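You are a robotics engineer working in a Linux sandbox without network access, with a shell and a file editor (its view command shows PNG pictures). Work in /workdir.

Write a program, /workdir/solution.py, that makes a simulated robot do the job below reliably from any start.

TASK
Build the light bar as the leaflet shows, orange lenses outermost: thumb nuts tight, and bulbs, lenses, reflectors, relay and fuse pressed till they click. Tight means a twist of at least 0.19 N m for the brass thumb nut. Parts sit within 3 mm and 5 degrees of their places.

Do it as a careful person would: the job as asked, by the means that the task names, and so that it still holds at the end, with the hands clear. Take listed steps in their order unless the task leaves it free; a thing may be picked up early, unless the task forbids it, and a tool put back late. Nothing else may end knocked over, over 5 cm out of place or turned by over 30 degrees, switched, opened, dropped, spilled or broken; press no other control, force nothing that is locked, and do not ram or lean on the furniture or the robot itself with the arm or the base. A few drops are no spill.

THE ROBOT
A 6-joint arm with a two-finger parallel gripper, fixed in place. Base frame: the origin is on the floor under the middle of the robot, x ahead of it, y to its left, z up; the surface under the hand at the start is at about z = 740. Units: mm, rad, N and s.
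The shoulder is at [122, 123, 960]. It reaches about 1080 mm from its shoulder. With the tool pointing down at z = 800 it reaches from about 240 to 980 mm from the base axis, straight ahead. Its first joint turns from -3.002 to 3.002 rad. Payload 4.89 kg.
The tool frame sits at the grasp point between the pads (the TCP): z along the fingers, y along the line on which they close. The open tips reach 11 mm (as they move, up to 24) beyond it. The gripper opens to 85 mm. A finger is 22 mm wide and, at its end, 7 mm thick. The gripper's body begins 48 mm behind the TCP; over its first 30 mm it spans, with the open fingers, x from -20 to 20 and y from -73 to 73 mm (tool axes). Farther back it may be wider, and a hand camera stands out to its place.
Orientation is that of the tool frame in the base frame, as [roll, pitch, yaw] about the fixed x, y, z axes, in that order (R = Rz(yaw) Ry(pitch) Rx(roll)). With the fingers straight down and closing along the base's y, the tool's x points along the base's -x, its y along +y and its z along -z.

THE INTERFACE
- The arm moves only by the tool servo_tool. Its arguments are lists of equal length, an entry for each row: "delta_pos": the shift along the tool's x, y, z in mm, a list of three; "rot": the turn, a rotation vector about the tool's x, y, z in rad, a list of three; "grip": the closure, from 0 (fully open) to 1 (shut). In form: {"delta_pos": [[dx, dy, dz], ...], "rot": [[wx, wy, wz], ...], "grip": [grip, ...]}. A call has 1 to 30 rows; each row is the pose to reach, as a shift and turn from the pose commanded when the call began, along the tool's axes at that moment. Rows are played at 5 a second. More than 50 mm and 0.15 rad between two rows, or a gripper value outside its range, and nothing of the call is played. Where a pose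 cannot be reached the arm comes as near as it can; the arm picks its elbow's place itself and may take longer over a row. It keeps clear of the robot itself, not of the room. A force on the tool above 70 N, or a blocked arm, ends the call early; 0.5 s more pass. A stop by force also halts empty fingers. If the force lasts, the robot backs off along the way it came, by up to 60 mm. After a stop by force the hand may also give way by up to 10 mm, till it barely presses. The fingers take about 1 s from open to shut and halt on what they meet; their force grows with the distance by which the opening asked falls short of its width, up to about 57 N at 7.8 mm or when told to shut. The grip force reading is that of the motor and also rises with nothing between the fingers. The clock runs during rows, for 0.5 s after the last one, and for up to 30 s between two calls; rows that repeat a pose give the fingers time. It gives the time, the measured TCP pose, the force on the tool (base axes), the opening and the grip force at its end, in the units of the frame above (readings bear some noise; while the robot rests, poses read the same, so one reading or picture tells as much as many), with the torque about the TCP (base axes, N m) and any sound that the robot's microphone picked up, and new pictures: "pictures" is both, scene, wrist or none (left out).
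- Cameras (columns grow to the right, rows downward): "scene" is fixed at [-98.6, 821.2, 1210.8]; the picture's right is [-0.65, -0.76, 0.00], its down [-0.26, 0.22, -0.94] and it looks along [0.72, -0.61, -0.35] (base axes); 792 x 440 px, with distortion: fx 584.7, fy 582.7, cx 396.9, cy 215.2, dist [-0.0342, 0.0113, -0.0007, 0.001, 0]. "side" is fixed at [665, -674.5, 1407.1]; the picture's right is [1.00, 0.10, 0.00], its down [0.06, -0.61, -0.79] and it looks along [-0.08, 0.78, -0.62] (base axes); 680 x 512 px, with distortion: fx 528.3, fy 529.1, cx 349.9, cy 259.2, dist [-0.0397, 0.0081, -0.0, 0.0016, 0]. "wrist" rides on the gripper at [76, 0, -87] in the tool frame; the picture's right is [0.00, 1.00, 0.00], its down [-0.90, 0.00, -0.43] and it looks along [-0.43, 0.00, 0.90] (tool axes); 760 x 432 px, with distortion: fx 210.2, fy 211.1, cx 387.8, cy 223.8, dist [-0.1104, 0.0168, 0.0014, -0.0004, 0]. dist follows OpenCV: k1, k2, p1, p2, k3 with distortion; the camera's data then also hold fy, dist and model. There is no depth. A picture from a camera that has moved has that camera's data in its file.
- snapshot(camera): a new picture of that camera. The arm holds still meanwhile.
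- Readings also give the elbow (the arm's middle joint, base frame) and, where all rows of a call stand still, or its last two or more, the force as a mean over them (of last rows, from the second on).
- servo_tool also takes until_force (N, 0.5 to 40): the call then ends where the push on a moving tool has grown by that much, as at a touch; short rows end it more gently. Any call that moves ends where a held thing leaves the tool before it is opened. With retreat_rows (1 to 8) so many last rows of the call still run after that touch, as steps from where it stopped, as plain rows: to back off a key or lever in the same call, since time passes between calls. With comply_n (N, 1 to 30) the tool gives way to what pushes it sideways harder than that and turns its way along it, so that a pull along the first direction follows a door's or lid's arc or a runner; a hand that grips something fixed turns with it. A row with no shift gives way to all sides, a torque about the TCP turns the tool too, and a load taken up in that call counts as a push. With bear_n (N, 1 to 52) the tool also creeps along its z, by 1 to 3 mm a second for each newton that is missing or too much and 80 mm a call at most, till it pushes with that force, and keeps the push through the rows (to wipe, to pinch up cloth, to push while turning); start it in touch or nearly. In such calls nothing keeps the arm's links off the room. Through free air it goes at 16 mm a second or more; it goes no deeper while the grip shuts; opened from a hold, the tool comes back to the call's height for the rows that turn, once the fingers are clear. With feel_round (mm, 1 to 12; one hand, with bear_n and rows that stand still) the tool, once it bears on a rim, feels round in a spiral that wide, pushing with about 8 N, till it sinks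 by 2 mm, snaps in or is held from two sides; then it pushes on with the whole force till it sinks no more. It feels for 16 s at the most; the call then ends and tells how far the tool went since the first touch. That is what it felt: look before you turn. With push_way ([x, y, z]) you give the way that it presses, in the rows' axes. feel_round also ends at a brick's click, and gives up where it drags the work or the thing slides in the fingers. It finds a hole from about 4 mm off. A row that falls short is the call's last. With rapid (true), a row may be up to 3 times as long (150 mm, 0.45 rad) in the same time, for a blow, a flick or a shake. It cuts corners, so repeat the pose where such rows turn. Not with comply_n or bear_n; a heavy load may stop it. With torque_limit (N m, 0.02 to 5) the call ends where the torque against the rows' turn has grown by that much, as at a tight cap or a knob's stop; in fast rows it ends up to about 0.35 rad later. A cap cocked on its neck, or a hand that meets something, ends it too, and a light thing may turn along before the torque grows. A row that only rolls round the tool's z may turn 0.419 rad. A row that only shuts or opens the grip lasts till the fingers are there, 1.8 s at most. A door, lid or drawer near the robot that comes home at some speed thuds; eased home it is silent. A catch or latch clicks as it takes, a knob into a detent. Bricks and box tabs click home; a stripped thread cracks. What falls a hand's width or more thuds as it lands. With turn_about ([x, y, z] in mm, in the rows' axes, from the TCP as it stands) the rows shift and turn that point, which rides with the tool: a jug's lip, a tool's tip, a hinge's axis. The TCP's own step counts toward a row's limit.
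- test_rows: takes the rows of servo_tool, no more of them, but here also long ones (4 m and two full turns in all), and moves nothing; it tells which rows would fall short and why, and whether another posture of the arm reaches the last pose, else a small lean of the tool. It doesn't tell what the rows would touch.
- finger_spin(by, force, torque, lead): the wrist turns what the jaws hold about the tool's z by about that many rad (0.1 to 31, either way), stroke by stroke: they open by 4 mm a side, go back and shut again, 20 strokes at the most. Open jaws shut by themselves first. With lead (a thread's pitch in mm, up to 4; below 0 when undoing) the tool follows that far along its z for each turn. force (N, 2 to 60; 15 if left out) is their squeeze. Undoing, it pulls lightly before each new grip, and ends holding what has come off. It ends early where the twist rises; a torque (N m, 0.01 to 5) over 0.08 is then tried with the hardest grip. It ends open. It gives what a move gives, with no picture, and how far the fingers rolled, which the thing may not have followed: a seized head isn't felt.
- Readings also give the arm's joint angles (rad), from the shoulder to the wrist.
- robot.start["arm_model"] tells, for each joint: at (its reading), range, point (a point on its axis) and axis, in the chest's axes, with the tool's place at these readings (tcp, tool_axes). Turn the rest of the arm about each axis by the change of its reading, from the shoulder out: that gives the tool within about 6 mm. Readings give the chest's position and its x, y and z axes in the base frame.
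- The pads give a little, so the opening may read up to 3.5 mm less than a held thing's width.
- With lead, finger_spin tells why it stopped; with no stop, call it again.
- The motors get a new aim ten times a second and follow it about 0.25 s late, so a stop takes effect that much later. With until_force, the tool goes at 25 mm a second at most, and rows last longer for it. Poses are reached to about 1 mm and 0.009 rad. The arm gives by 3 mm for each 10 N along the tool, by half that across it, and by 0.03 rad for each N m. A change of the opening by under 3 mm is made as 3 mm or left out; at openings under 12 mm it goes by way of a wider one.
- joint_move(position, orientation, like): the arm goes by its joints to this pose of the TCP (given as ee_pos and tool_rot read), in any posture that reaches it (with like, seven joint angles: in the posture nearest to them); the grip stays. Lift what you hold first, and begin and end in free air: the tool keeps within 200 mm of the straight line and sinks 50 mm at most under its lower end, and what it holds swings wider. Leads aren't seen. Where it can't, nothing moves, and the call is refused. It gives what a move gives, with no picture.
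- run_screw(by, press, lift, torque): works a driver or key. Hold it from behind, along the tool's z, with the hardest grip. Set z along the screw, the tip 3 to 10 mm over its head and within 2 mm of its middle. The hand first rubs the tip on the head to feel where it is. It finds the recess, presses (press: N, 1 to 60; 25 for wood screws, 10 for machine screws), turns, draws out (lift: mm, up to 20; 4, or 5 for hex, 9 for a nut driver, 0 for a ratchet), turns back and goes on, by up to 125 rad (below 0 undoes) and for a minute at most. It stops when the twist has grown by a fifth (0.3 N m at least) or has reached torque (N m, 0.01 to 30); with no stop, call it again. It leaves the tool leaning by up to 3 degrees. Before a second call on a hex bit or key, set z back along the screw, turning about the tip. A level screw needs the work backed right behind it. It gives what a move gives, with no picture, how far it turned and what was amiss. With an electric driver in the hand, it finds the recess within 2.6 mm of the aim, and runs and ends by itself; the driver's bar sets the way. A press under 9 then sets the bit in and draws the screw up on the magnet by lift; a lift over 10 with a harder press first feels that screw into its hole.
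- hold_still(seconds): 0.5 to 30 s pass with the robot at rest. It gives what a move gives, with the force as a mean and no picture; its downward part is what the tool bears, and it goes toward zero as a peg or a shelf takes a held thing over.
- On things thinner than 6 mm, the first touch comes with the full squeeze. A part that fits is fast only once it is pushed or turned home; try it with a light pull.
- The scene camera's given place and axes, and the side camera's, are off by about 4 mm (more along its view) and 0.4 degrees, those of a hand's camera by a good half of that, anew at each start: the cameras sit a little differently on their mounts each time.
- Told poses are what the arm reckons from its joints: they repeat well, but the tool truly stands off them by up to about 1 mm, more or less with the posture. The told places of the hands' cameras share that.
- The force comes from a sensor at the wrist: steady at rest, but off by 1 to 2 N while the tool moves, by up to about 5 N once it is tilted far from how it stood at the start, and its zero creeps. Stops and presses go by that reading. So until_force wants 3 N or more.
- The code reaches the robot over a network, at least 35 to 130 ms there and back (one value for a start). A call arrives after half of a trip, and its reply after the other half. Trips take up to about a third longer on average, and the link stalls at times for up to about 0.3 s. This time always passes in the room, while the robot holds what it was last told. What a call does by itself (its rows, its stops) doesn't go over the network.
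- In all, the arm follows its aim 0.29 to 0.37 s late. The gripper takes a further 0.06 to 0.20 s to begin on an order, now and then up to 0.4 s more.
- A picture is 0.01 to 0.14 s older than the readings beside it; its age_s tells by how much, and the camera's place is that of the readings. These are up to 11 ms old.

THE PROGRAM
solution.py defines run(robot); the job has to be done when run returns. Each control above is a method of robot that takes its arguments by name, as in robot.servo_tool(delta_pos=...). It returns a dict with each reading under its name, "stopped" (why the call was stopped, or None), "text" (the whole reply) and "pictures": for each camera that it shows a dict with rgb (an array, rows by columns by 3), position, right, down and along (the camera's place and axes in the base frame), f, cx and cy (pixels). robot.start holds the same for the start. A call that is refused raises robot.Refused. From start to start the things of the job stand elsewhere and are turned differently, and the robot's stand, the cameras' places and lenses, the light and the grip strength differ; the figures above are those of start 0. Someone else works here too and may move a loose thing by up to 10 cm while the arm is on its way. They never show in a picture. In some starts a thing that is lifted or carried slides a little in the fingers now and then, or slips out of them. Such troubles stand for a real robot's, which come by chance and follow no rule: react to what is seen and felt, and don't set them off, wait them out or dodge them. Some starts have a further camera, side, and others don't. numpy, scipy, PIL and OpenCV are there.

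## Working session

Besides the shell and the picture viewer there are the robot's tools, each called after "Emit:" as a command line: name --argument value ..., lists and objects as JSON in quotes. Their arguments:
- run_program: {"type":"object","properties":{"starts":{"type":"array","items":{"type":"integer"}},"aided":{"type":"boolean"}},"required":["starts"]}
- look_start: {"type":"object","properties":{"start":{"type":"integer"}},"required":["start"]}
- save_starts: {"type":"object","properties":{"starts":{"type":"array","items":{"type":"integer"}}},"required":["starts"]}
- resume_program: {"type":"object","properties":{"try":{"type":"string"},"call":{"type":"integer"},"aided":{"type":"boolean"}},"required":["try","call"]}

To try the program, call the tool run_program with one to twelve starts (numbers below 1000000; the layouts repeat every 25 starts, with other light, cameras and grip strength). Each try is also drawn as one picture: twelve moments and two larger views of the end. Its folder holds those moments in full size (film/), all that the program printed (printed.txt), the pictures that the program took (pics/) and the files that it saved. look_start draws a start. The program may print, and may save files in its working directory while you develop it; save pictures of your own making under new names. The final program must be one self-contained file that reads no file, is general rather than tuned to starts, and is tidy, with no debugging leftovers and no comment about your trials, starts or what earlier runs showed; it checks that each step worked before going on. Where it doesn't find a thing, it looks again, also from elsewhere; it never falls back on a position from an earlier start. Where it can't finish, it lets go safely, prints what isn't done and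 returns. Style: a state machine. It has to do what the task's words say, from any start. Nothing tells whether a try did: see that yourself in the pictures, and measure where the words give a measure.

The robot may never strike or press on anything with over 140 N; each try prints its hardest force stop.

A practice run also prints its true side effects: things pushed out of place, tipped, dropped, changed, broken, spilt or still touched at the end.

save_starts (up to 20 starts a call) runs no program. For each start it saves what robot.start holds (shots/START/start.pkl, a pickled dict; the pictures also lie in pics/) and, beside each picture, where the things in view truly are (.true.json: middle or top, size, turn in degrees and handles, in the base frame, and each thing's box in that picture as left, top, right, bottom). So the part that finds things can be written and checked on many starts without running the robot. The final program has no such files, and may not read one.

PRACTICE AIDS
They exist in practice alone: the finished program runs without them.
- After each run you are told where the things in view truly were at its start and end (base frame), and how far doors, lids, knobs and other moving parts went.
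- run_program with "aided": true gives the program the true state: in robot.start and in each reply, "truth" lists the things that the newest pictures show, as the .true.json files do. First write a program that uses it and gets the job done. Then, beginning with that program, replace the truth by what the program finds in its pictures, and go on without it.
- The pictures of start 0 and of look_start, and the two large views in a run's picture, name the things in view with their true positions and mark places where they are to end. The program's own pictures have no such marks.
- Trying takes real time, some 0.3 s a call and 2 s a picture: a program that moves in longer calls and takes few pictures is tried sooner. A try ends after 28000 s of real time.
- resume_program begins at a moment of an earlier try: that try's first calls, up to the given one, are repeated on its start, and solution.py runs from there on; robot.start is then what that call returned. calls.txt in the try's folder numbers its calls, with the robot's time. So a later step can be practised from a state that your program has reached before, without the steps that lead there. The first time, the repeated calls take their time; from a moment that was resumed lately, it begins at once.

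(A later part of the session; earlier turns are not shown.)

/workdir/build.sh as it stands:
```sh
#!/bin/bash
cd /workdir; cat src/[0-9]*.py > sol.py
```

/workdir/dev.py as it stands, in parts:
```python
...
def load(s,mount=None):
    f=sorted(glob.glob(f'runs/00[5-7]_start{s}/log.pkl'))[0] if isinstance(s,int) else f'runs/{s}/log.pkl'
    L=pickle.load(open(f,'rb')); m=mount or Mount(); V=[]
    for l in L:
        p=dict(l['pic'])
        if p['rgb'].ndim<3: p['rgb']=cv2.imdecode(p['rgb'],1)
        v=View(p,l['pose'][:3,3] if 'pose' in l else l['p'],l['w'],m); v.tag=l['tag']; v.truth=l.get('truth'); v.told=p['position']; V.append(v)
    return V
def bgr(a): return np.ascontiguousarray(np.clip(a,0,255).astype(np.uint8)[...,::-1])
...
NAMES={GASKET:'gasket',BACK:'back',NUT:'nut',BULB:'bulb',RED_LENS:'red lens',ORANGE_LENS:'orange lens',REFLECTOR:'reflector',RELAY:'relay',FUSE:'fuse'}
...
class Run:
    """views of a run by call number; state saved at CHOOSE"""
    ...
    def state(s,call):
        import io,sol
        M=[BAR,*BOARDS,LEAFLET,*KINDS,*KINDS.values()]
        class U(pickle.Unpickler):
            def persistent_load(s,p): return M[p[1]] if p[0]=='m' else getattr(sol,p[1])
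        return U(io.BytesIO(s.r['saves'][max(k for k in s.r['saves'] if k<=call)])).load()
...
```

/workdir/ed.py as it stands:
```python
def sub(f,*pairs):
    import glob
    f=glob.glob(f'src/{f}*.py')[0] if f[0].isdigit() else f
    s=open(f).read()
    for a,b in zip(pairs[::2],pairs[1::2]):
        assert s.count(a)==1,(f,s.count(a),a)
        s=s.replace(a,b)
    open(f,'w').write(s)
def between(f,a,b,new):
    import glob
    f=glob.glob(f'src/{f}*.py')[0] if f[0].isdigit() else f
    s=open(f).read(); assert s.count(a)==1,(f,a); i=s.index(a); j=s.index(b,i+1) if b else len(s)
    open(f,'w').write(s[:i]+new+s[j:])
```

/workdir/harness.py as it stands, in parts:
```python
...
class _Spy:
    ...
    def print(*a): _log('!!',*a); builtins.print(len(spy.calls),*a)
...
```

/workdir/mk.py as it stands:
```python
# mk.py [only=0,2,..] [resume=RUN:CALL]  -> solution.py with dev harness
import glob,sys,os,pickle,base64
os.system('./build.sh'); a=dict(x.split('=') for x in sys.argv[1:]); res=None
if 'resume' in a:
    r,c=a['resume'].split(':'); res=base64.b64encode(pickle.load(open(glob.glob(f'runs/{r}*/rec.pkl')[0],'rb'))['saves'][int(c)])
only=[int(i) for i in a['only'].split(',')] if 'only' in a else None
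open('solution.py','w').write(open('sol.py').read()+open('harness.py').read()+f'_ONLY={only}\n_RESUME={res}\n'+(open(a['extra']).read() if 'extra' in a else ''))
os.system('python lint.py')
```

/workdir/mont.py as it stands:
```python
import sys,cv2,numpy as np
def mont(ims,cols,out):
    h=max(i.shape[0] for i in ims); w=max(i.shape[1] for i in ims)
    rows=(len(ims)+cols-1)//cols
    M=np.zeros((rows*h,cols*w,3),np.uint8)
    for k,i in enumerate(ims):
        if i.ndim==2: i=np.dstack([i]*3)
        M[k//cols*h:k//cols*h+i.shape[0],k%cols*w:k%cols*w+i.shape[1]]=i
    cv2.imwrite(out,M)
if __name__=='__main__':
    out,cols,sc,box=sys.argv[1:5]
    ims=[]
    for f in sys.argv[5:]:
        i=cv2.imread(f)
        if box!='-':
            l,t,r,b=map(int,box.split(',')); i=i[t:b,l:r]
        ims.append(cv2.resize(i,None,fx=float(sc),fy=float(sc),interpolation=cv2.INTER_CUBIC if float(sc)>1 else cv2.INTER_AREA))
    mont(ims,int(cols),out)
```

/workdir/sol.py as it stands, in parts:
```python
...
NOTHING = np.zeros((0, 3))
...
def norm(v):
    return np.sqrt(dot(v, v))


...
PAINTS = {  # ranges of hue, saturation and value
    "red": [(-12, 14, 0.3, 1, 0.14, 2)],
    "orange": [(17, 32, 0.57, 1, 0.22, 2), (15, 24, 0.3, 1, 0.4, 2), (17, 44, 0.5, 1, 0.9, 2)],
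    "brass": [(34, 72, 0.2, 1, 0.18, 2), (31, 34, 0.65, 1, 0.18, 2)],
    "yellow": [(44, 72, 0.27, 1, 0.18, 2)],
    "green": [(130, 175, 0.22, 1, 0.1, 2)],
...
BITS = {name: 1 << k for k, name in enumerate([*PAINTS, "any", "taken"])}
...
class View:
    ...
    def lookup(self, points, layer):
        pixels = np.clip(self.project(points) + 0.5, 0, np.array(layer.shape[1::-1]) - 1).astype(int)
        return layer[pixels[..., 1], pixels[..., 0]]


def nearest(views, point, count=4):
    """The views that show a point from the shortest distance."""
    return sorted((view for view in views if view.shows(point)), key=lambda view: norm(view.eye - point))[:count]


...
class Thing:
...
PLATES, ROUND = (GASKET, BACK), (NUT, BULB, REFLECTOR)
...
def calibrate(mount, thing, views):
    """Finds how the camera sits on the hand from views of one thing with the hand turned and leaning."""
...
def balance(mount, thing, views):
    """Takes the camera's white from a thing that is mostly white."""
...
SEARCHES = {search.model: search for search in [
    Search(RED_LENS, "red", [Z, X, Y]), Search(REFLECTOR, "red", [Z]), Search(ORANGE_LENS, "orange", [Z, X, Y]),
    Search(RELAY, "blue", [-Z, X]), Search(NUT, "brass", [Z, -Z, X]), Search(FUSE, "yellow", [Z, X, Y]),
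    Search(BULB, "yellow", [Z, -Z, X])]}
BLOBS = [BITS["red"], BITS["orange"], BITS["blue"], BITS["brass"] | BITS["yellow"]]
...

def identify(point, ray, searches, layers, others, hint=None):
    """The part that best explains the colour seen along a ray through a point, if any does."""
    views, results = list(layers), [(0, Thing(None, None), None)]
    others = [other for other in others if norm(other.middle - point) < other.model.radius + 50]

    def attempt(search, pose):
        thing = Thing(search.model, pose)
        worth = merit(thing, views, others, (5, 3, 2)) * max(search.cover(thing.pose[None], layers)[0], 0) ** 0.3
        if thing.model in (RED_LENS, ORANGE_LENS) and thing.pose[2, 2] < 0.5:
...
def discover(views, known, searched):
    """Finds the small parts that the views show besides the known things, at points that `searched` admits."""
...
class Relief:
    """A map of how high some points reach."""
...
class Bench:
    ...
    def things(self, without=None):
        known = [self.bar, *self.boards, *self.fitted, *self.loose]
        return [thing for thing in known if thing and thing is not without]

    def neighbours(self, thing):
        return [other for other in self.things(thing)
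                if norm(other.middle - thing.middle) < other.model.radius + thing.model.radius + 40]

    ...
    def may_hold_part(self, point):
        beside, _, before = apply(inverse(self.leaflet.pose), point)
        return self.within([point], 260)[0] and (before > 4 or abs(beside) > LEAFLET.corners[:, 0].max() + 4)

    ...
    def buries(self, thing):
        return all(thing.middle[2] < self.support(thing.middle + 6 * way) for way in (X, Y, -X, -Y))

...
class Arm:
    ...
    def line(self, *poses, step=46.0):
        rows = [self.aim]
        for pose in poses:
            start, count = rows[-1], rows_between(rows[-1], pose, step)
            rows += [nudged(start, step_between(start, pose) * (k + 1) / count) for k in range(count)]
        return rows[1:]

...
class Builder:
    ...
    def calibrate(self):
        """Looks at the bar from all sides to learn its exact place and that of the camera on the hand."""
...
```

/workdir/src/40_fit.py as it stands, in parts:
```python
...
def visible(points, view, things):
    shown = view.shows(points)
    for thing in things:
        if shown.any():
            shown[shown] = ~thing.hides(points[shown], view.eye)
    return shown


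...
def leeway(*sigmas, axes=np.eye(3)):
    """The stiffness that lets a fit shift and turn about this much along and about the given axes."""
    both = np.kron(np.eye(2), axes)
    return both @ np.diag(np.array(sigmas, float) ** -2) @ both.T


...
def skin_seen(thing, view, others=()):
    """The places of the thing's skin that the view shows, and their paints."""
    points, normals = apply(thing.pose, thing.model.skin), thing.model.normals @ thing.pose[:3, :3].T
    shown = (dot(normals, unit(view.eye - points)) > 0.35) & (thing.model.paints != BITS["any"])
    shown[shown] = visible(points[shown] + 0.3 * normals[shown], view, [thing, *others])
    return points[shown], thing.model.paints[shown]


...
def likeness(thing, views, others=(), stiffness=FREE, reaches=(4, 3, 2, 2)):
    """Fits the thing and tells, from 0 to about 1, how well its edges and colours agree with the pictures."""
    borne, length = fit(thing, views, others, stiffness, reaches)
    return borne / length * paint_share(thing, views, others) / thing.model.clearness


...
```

View /workdir/v/o.png

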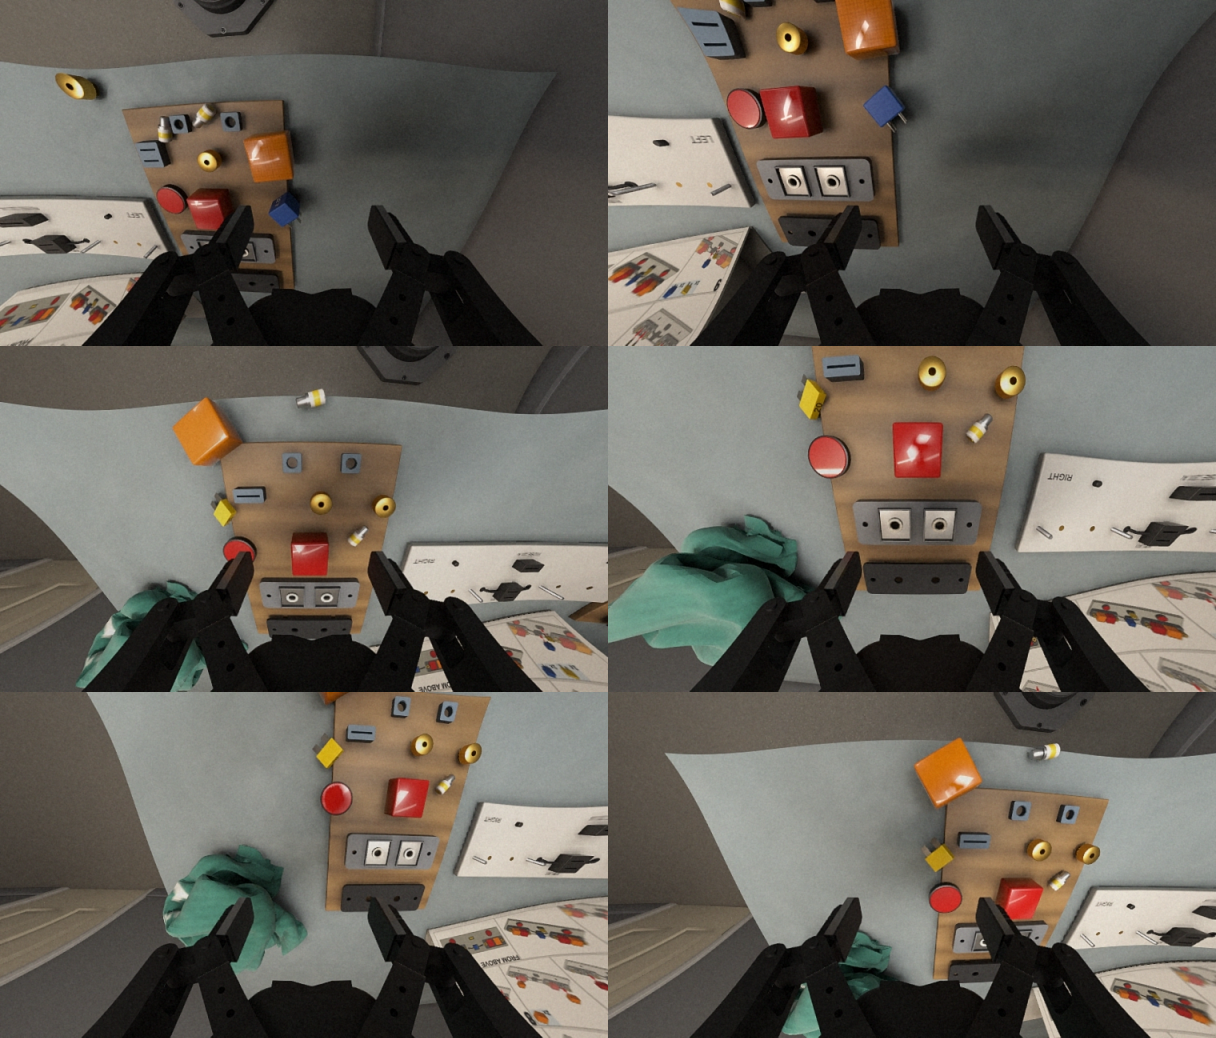

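```bash
cd /workdir && cat > t26.py <<'E'
from dev import *
import sol
R=Run('037_start133'); O=Run('035_start108'); b,jobs=O.state(min(O.r['saves']))[:2]; b.loose=[]; b.cloth=Relief(NOTHING,15)
V=[R[k] for k in range(5,12)]; calibrate(R.mount,b.bar,[R[k] for k in range(1,5)]); calibrate(R.mount,b.bar,V); balance(R.mount,b.bar,V); print(R.mount.white)
views=[R[k] for k in range(12,32)]
orig=sol.identify
def spy(point,ray,searches,layers,others,hint=None):
    r=orig(point,ray,searches,layers,others,hint)
    if r or min(norm(point-[166,664,764]),norm(point-[749,-12,760]))<40: print('identify',point,[views.index(v)+12 for v in layers],r and (NAMES[r.model],r.likeness,r.middle,b.may_hold_part(r.middle),b.buries(r)))
    return r
sol.identify=spy; sol.BLOBS[:]=[BITS['orange']]
discover(views,b.things(),b.may_hold_part)
ims=[]
for k in (12,17,26,31):
    v=views[k-12]; im=bgr(v.rgb); im[v.paints&BITS['orange']>0]=(255,0,255); ims.append(im)
mont(ims,2,'v/o.png')
E
OMP_NUM_THREADS=1 python t26.py
```

```text
[1.06 1.01 0.93]
identify [172.2  664.36 756.33] [13, 12, 17, 16] ('orange lens', np.float64(1.2732997663183658), array([166.12, 664.04, 765.22]), np.True_, False)
identify [202.5  661.61 778.  ] [16, 17, 13, 12] None
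identify [748.25   4.02 755.4 ] [31, 26, 25] None
identify [743.59 -35.   762.  ] [31, 26, 25] None
identify [742.54 -37.5  750.4 ] [31, 26, 25] None
identify [744.36 -34.6  768.  ] [31, 26] None
identify [758.49 -35.18 774.  ] [31, 26] None
identify [750.31 -17.08 747.  ] [31, 26, 25] None
identify [757.35  -7.74 752.  ] [31, 26, 25] None
identify [721.84 -28.53 768.  ] [31, 26, 25] None
identify [724.7  -30.22 763.  ] [31, 26, 25] None
identify [728.27 -31.51 758.  ] [31, 26, 25] None
identify [732.41 -33.14 753.  ] [31, 26, 25] None
identify [735.63 -34.91 747.33] [31, 26, 25] None
identify [740.71 -36.62 744.  ] [31, 26, 25] None
identify [744.    -0.97 745.  ] [31, 26, 25] None
```

View /workdir/v/o.png

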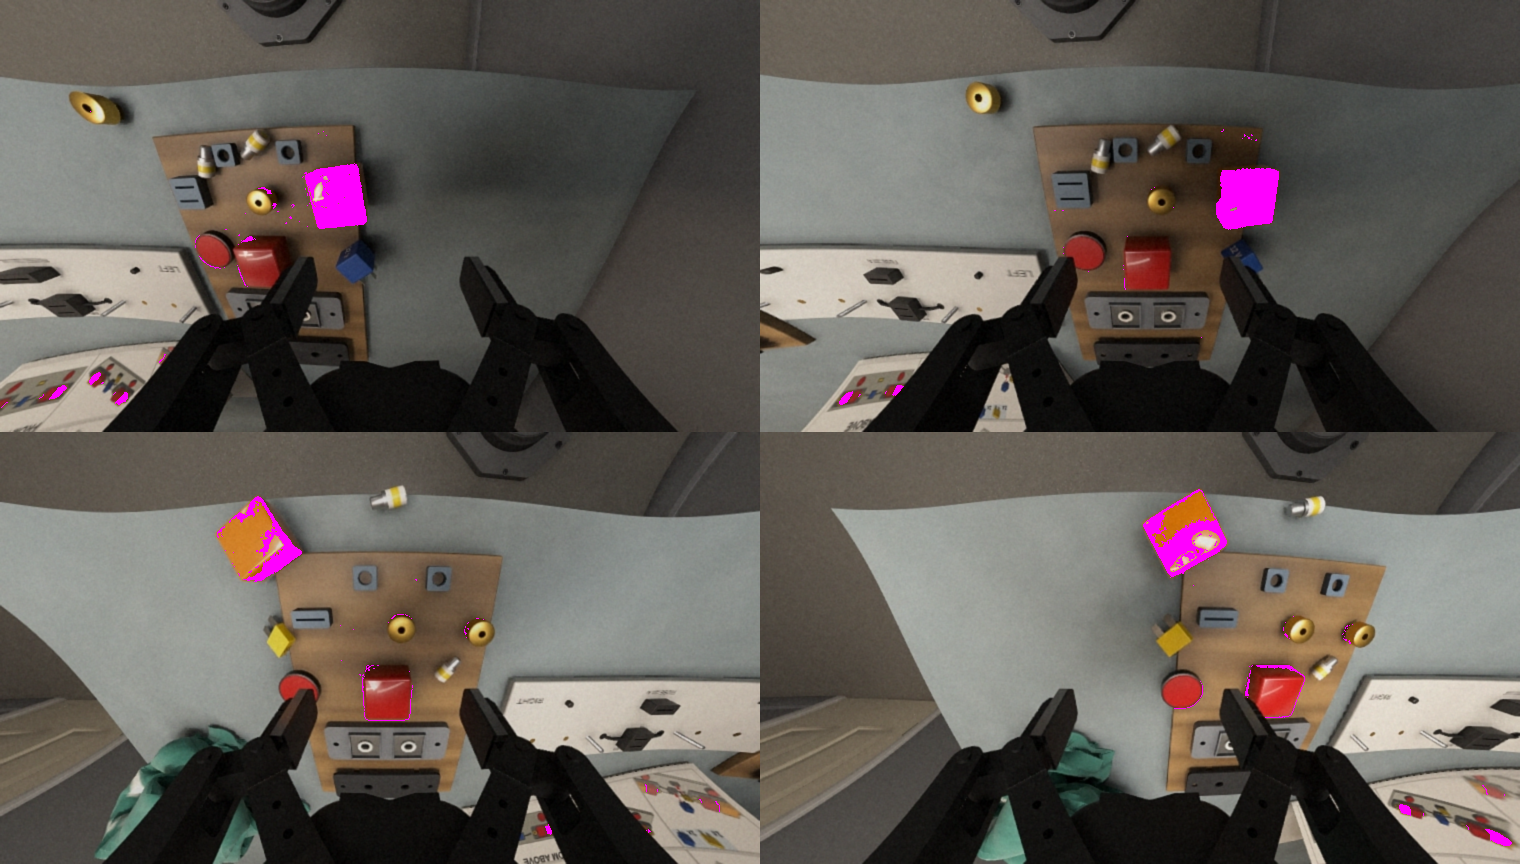

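```bash
cd /workdir && grep -n "def skin_seen" -A14 src/40_fit.py; grep -n "def paint_share" -A14 src/40_fit.py; cat > t27.py <<'E'
from dev import *
import re
def hsv(v):
    h,s,val=cv2.split(cv2.cvtColor(v.rgb/np.float32(255*v.mount.white),cv2.COLOR_RGB2HSV)); return cv2.merge([(h+30)%360-30,s,val,np.float32(v.rgb.min(-1)>205)])
for name in sys.argv[1:]:
    R=Run(name); s=int(name.split('start')[1])%25
    if R.r['saves']:
        k=min(R.r['saves']); b=R.state(k)[0]; views=[R[i] for i in range(k-19,k+1)]
    else:
        old=[r for r in sorted(glob.glob('runs/03[156]_start*')+glob.glob('runs/024_start*')) if int(r.split('start')[1])%25==s][-1]
        O=Run(old.split('/')[1]); b=O.state(min(O.r['saves']))[0]
        V=[R[k] for k in range(5,12)]; calibrate(R.mount,b.bar,[R[k] for k in range(1,5)]); calibrate(R.mount,b.bar,V); balance(R.mount,b.bar,V); views=[R[k] for k in range(12,32)]
    out=[]
    for t in b.loose+b.boards:
        if t.model in PLATES: continue
        near=nearest(views,t.middle)
        if t in b.loose and likeness(Thing(t.model,t.pose),near,b.neighbours(t),leeway(1,1,.3,.01,.01,.02))<.25: continue
        for v in near:
            p,paints=skin_seen(t,v); bit=SEARCHES[t.model].bit if t in b.loose else BITS['wood']; p=p[paints==bit]
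            p=p[visible(p,v,b.neighbours(t))]
            if len(p)>10: out.append((name,NAMES.get(t.model,'wood'),id(t),v.lookup(p,hsv(v))))
    pickle.dump(out,open(f'v/hsv_{name}.pkl','wb'))
E
ls runs | grep -E '^(03[1567]|024)_' | timeout 560 xargs -P 2 -n 6 env OMP_NUM_THREADS=1 python t27.py 2>&1 | tail -5; ls v/hsv_* | wc -l
```

```text
92:def skin_seen(thing, view, others=()):
93-    """The places of the thing's skin that the view shows, and their paints."""
94-    points, normals = apply(thing.pose, thing.model.skin), thing.model.normals @ thing.pose[:3, :3].T
95-    shown = (dot(normals, unit(view.eye - points)) > 0.35) & (thing.model.paints != BITS["any"])
96-    shown[shown] = visible(points[shown] + 0.3 * normals[shown], view, [thing, *others])
97-    return points[shown], thing.model.paints[shown]
98-
99-
100-def paint_share(thing, views, others=()):
101-    """The share of the thing's skin that has the right colour in the pictures."""
102-    right, total = 0, 3
103-    for view in views:
104-        points, paints = skin_seen(thing, view, others)
105-        right += np.count_nonzero(view.lookup(points, view.paints) & (paints | BITS["any"]))
106-        total += len(points)
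100:def paint_share(thing, views, others=()):
101-    """The share of the thing's skin that has the right colour in the pictures."""
102-    right, total = 0, 3
103-    for view in views:
104-        points, paints = skin_seen(thing, view, others)
105-        right += np.count_nonzero(view.lookup(points, view.paints) & (paints | BITS["any"]))
106-        total += len(points)
107-    return right / total
108-
109-
110-def likeness(thing, views, others=(), stiffness=FREE, reaches=(4, 3, 2, 2)):
111-    """Fits the thing and tells, from 0 to about 1, how well its edges and colours agree with the pictures."""
112-    borne, length = fit(thing, views, others, stiffness, reaches)
113-    return borne / length * paint_share(thing, views, others) / thing.model.clearness
114-
56
```

```bash
cd /workdir && cat > t28.py <<'E'
from dev import *
import collections
D=collections.defaultdict(list)
for f in sorted(glob.glob('v/hsv_*')):
    for name,kind,i,a in pickle.load(open(f,'rb')): D[kind,name,i].append(a)
D={k:np.vstack(v) for k,v in D.items()}
def share(a,rs,glare=True):
    m=a[:,3]>0 if glare else np.zeros(len(a),bool)
    for r in rs: m=m|np.all((a[:,:3]>=r[::2])&(a[:,:3]<=r[1::2]),1)
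    return m.mean()
own={'red lens':'red','reflector':'red','orange lens':'orange','relay':'blue','nut':'brass','fuse':'yellow','bulb':'yellow','wood':'wood'}
if __name__=='__main__':
  for kind,p in own.items():
    L=sorted((round(share(a,PAINTS[p]),2),k[1][-3:]) for k,a in D.items() if k[0]==kind)
    M=np.array([np.median(a[:,:3],0) for k,a in D.items() if k[0]==kind])
    print(kind,[(float(x),y) for x,y in L[:5]],'med',L[len(L)//2][0],'median hsv range',M.min(0),M.max(0))
  A=np.vstack([a for k,a in D.items() if k[0]=='orange lens']); 
  im=[]
  for kind in ('orange lens','nut','wood'):
    A=np.vstack([a for k,a in D.items() if k[0]==kind])
    for j in (1,2):
        H=np.histogram2d(A[:,j],A[:,0],(np.linspace(0,1.2,61),np.linspace(10,60,51)))[0]
        g=cv2.resize(cv2.applyColorMap(np.uint8(255*np.log1p(H)/np.log1p(H.max())),cv2.COLORMAP_JET),(500,360),interpolation=0)
        for x in range(0,500,100): cv2.line(g,(x,0),(x,360),(255,255,255))
        for y in range(0,360,60): cv2.line(g,(0,y),(500,y),(255,255,255))
        im.append(g)
  mont(im,2,'v/o.png')
E
python t28.py
```

```text
red lens [(0.78, '133'), (0.79, '139'), (0.81, '124'), (0.81, '125'), (0.81, '134')] med 0.87 median hsv range [1.04 0.67 0.34] [2.97 0.8  0.87]
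reflector [(0.84, '106'), (0.84, '132'), (0.86, 't63'), (0.87, '107'), (0.88, '104')] med 0.93 median hsv range [-1.43  0.41  0.5 ] [1.99 0.8  0.95]
orange lens [(0.47, '133'), (0.56, 't63'), (0.57, '128'), (0.58, '106'), (0.6, '110')] med 0.86 median hsv range [27.63  0.65  0.41] [34.57  0.88  0.97]
relay [(0.68, '115'), (0.74, 't61'), (0.78, '110'), (0.8, '129'), (0.81, '111')] med 0.9 median hsv range [221.56   0.46   0.26] [225.67   0.71   0.79]
nut [(0.78, '105'), (0.79, '105'), (0.82, '120'), (0.82, 't74'), (0.84, '100')] med 0.95 median hsv range [40.38  0.44  0.24] [54.08  0.67  0.94]
fuse [(0.71, '112'), (0.71, 't85'), (0.74, '104'), (0.75, '111'), (0.78, 't61')] med 0.91 median hsv range [50.2   0.36  0.73] [63.47  0.81  1.01]
bulb [(0.33, 't52'), (0.46, 't85'), (0.47, '110'), (0.53, 't60'), (0.58, '132')] med 0.9 median hsv range [46.77  0.13  0.44] [66.61  0.68  1.  ]
wood [(0.87, '148'), (0.89, '148'), (0.9, '123'), (0.9, '126'), (0.91, '128')] med 0.96 median hsv range [28.36  0.32  0.29] [31.05  0.45  0.69]
```

View /workdir/v/o.png

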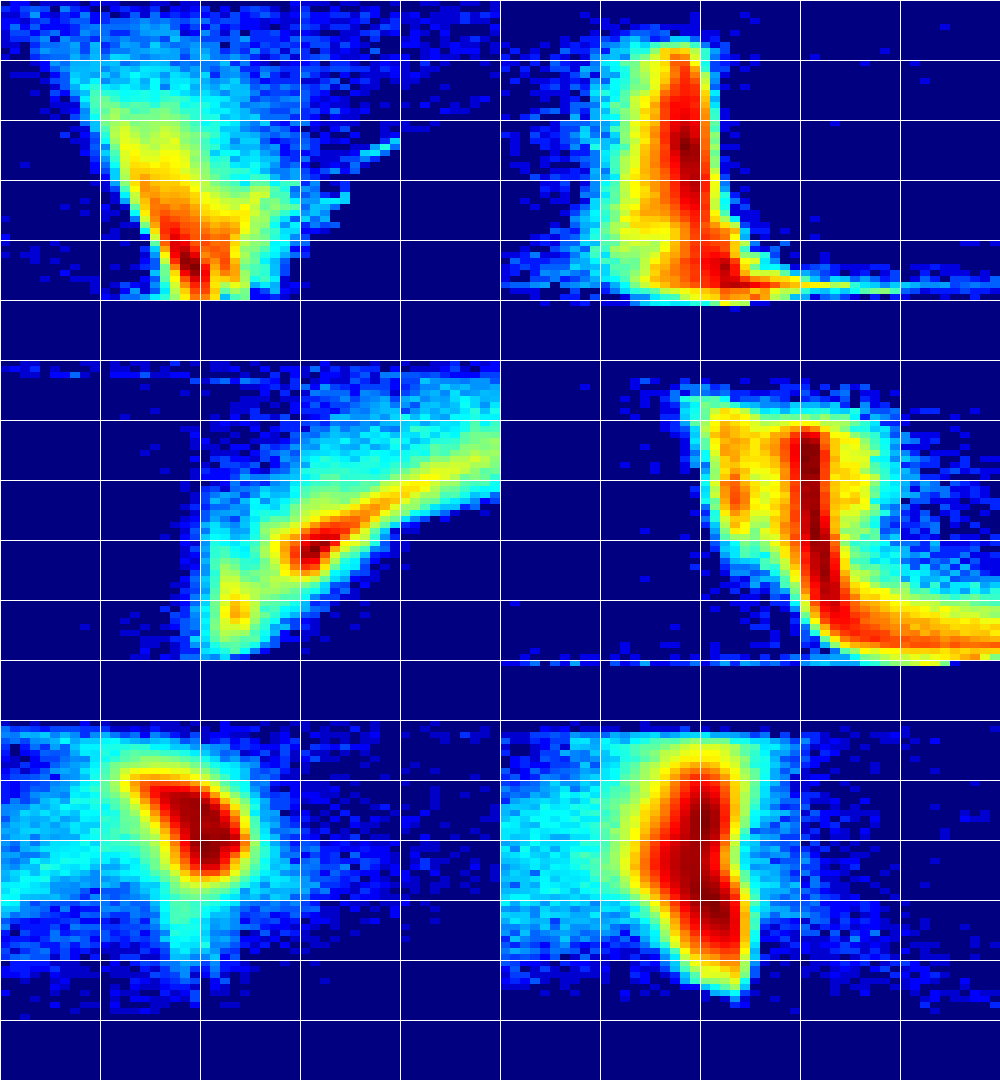

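```bash
cd /workdir && cat > t29.py <<'E'
from t28 import *
O=PAINTS['orange']
for rs in (O,O+[(17,37,.57,1,.65,2)],O+[(17,37,.57,1,.65,2),(15,27,.2,1,.72,2)]):
    print(rs[3:])
    for kind in ('orange lens','nut','wood','red lens','fuse'):
        L=np.array([share(a,rs,kind=='orange lens') for k,a in D.items() if k[0]==kind]); print('  ',kind,np.percentile(L,[0,10,50,90,100]))
E
python t29.py
```

```text
[]
   orange lens [0.47 0.71 0.86 0.97 0.98]
   nut [0.   0.   0.01 0.03 0.05]
   wood [0.   0.   0.01 0.01 0.01]
   red lens [0.   0.   0.02 0.06 0.09]
   fuse [0. 0. 0. 0. 0.]
[(17, 37, 0.57, 1, 0.65, 2)]
   orange lens [0.73 0.82 0.89 0.97 0.98]
   nut [0.   0.   0.01 0.03 0.06]
   wood [0.   0.   0.01 0.01 0.01]
   red lens [0.   0.   0.02 0.06 0.09]
   fuse [0. 0. 0. 0. 0.]
[(17, 37, 0.57, 1, 0.65, 2), (15, 27, 0.2, 1, 0.72, 2)]
   orange lens [0.73 0.83 0.92 0.98 0.99]
   nut [0.   0.   0.01 0.03 0.06]
   wood [0.   0.   0.01 0.01 0.01]
   red lens [0.   0.   0.02 0.06 0.09]
   fuse [0. 0. 0. 0. 0.]
```

```bash
cd /workdir && python - <<'E'
from ed import *
sub('20','''    "orange": [(17, 32, 0.57, 1, 0.22, 2), (15, 24, 0.3, 1, 0.4, 2), (17, 44, 0.5, 1, 0.9, 2)],
''','''    "orange": [(17, 32, 0.57, 1, 0.22, 2), (17, 37, 0.57, 1, 0.65, 2), (17, 44, 0.5, 1, 0.9, 2),
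               (15, 24, 0.3, 1, 0.4, 2), (15, 27, 0.2, 1, 0.72, 2)],
''')
E
python mk.py && cp sol.py solution.py && cp sol.py v/sol_038.py && OMP_NUM_THREADS=1 python t26.py
```

```text
unknown attrs set()
unused [] [] long lines 0
[1.06 1.01 0.93]
identify [172.2  664.36 756.33] [13, 12, 17, 16] ('orange lens', np.float64(1.2899383333816337), array([166.12, 664.03, 765.22]), np.True_, False)
identify [202.5  661.61 778.  ] [16, 17, 13, 12] None
identify [755.15 -23.46 757.  ] [31, 26, 25] ('orange lens', np.float64(1.0582913520708181), array([749.67, -12.14, 760.31]), np.True_, False)
```

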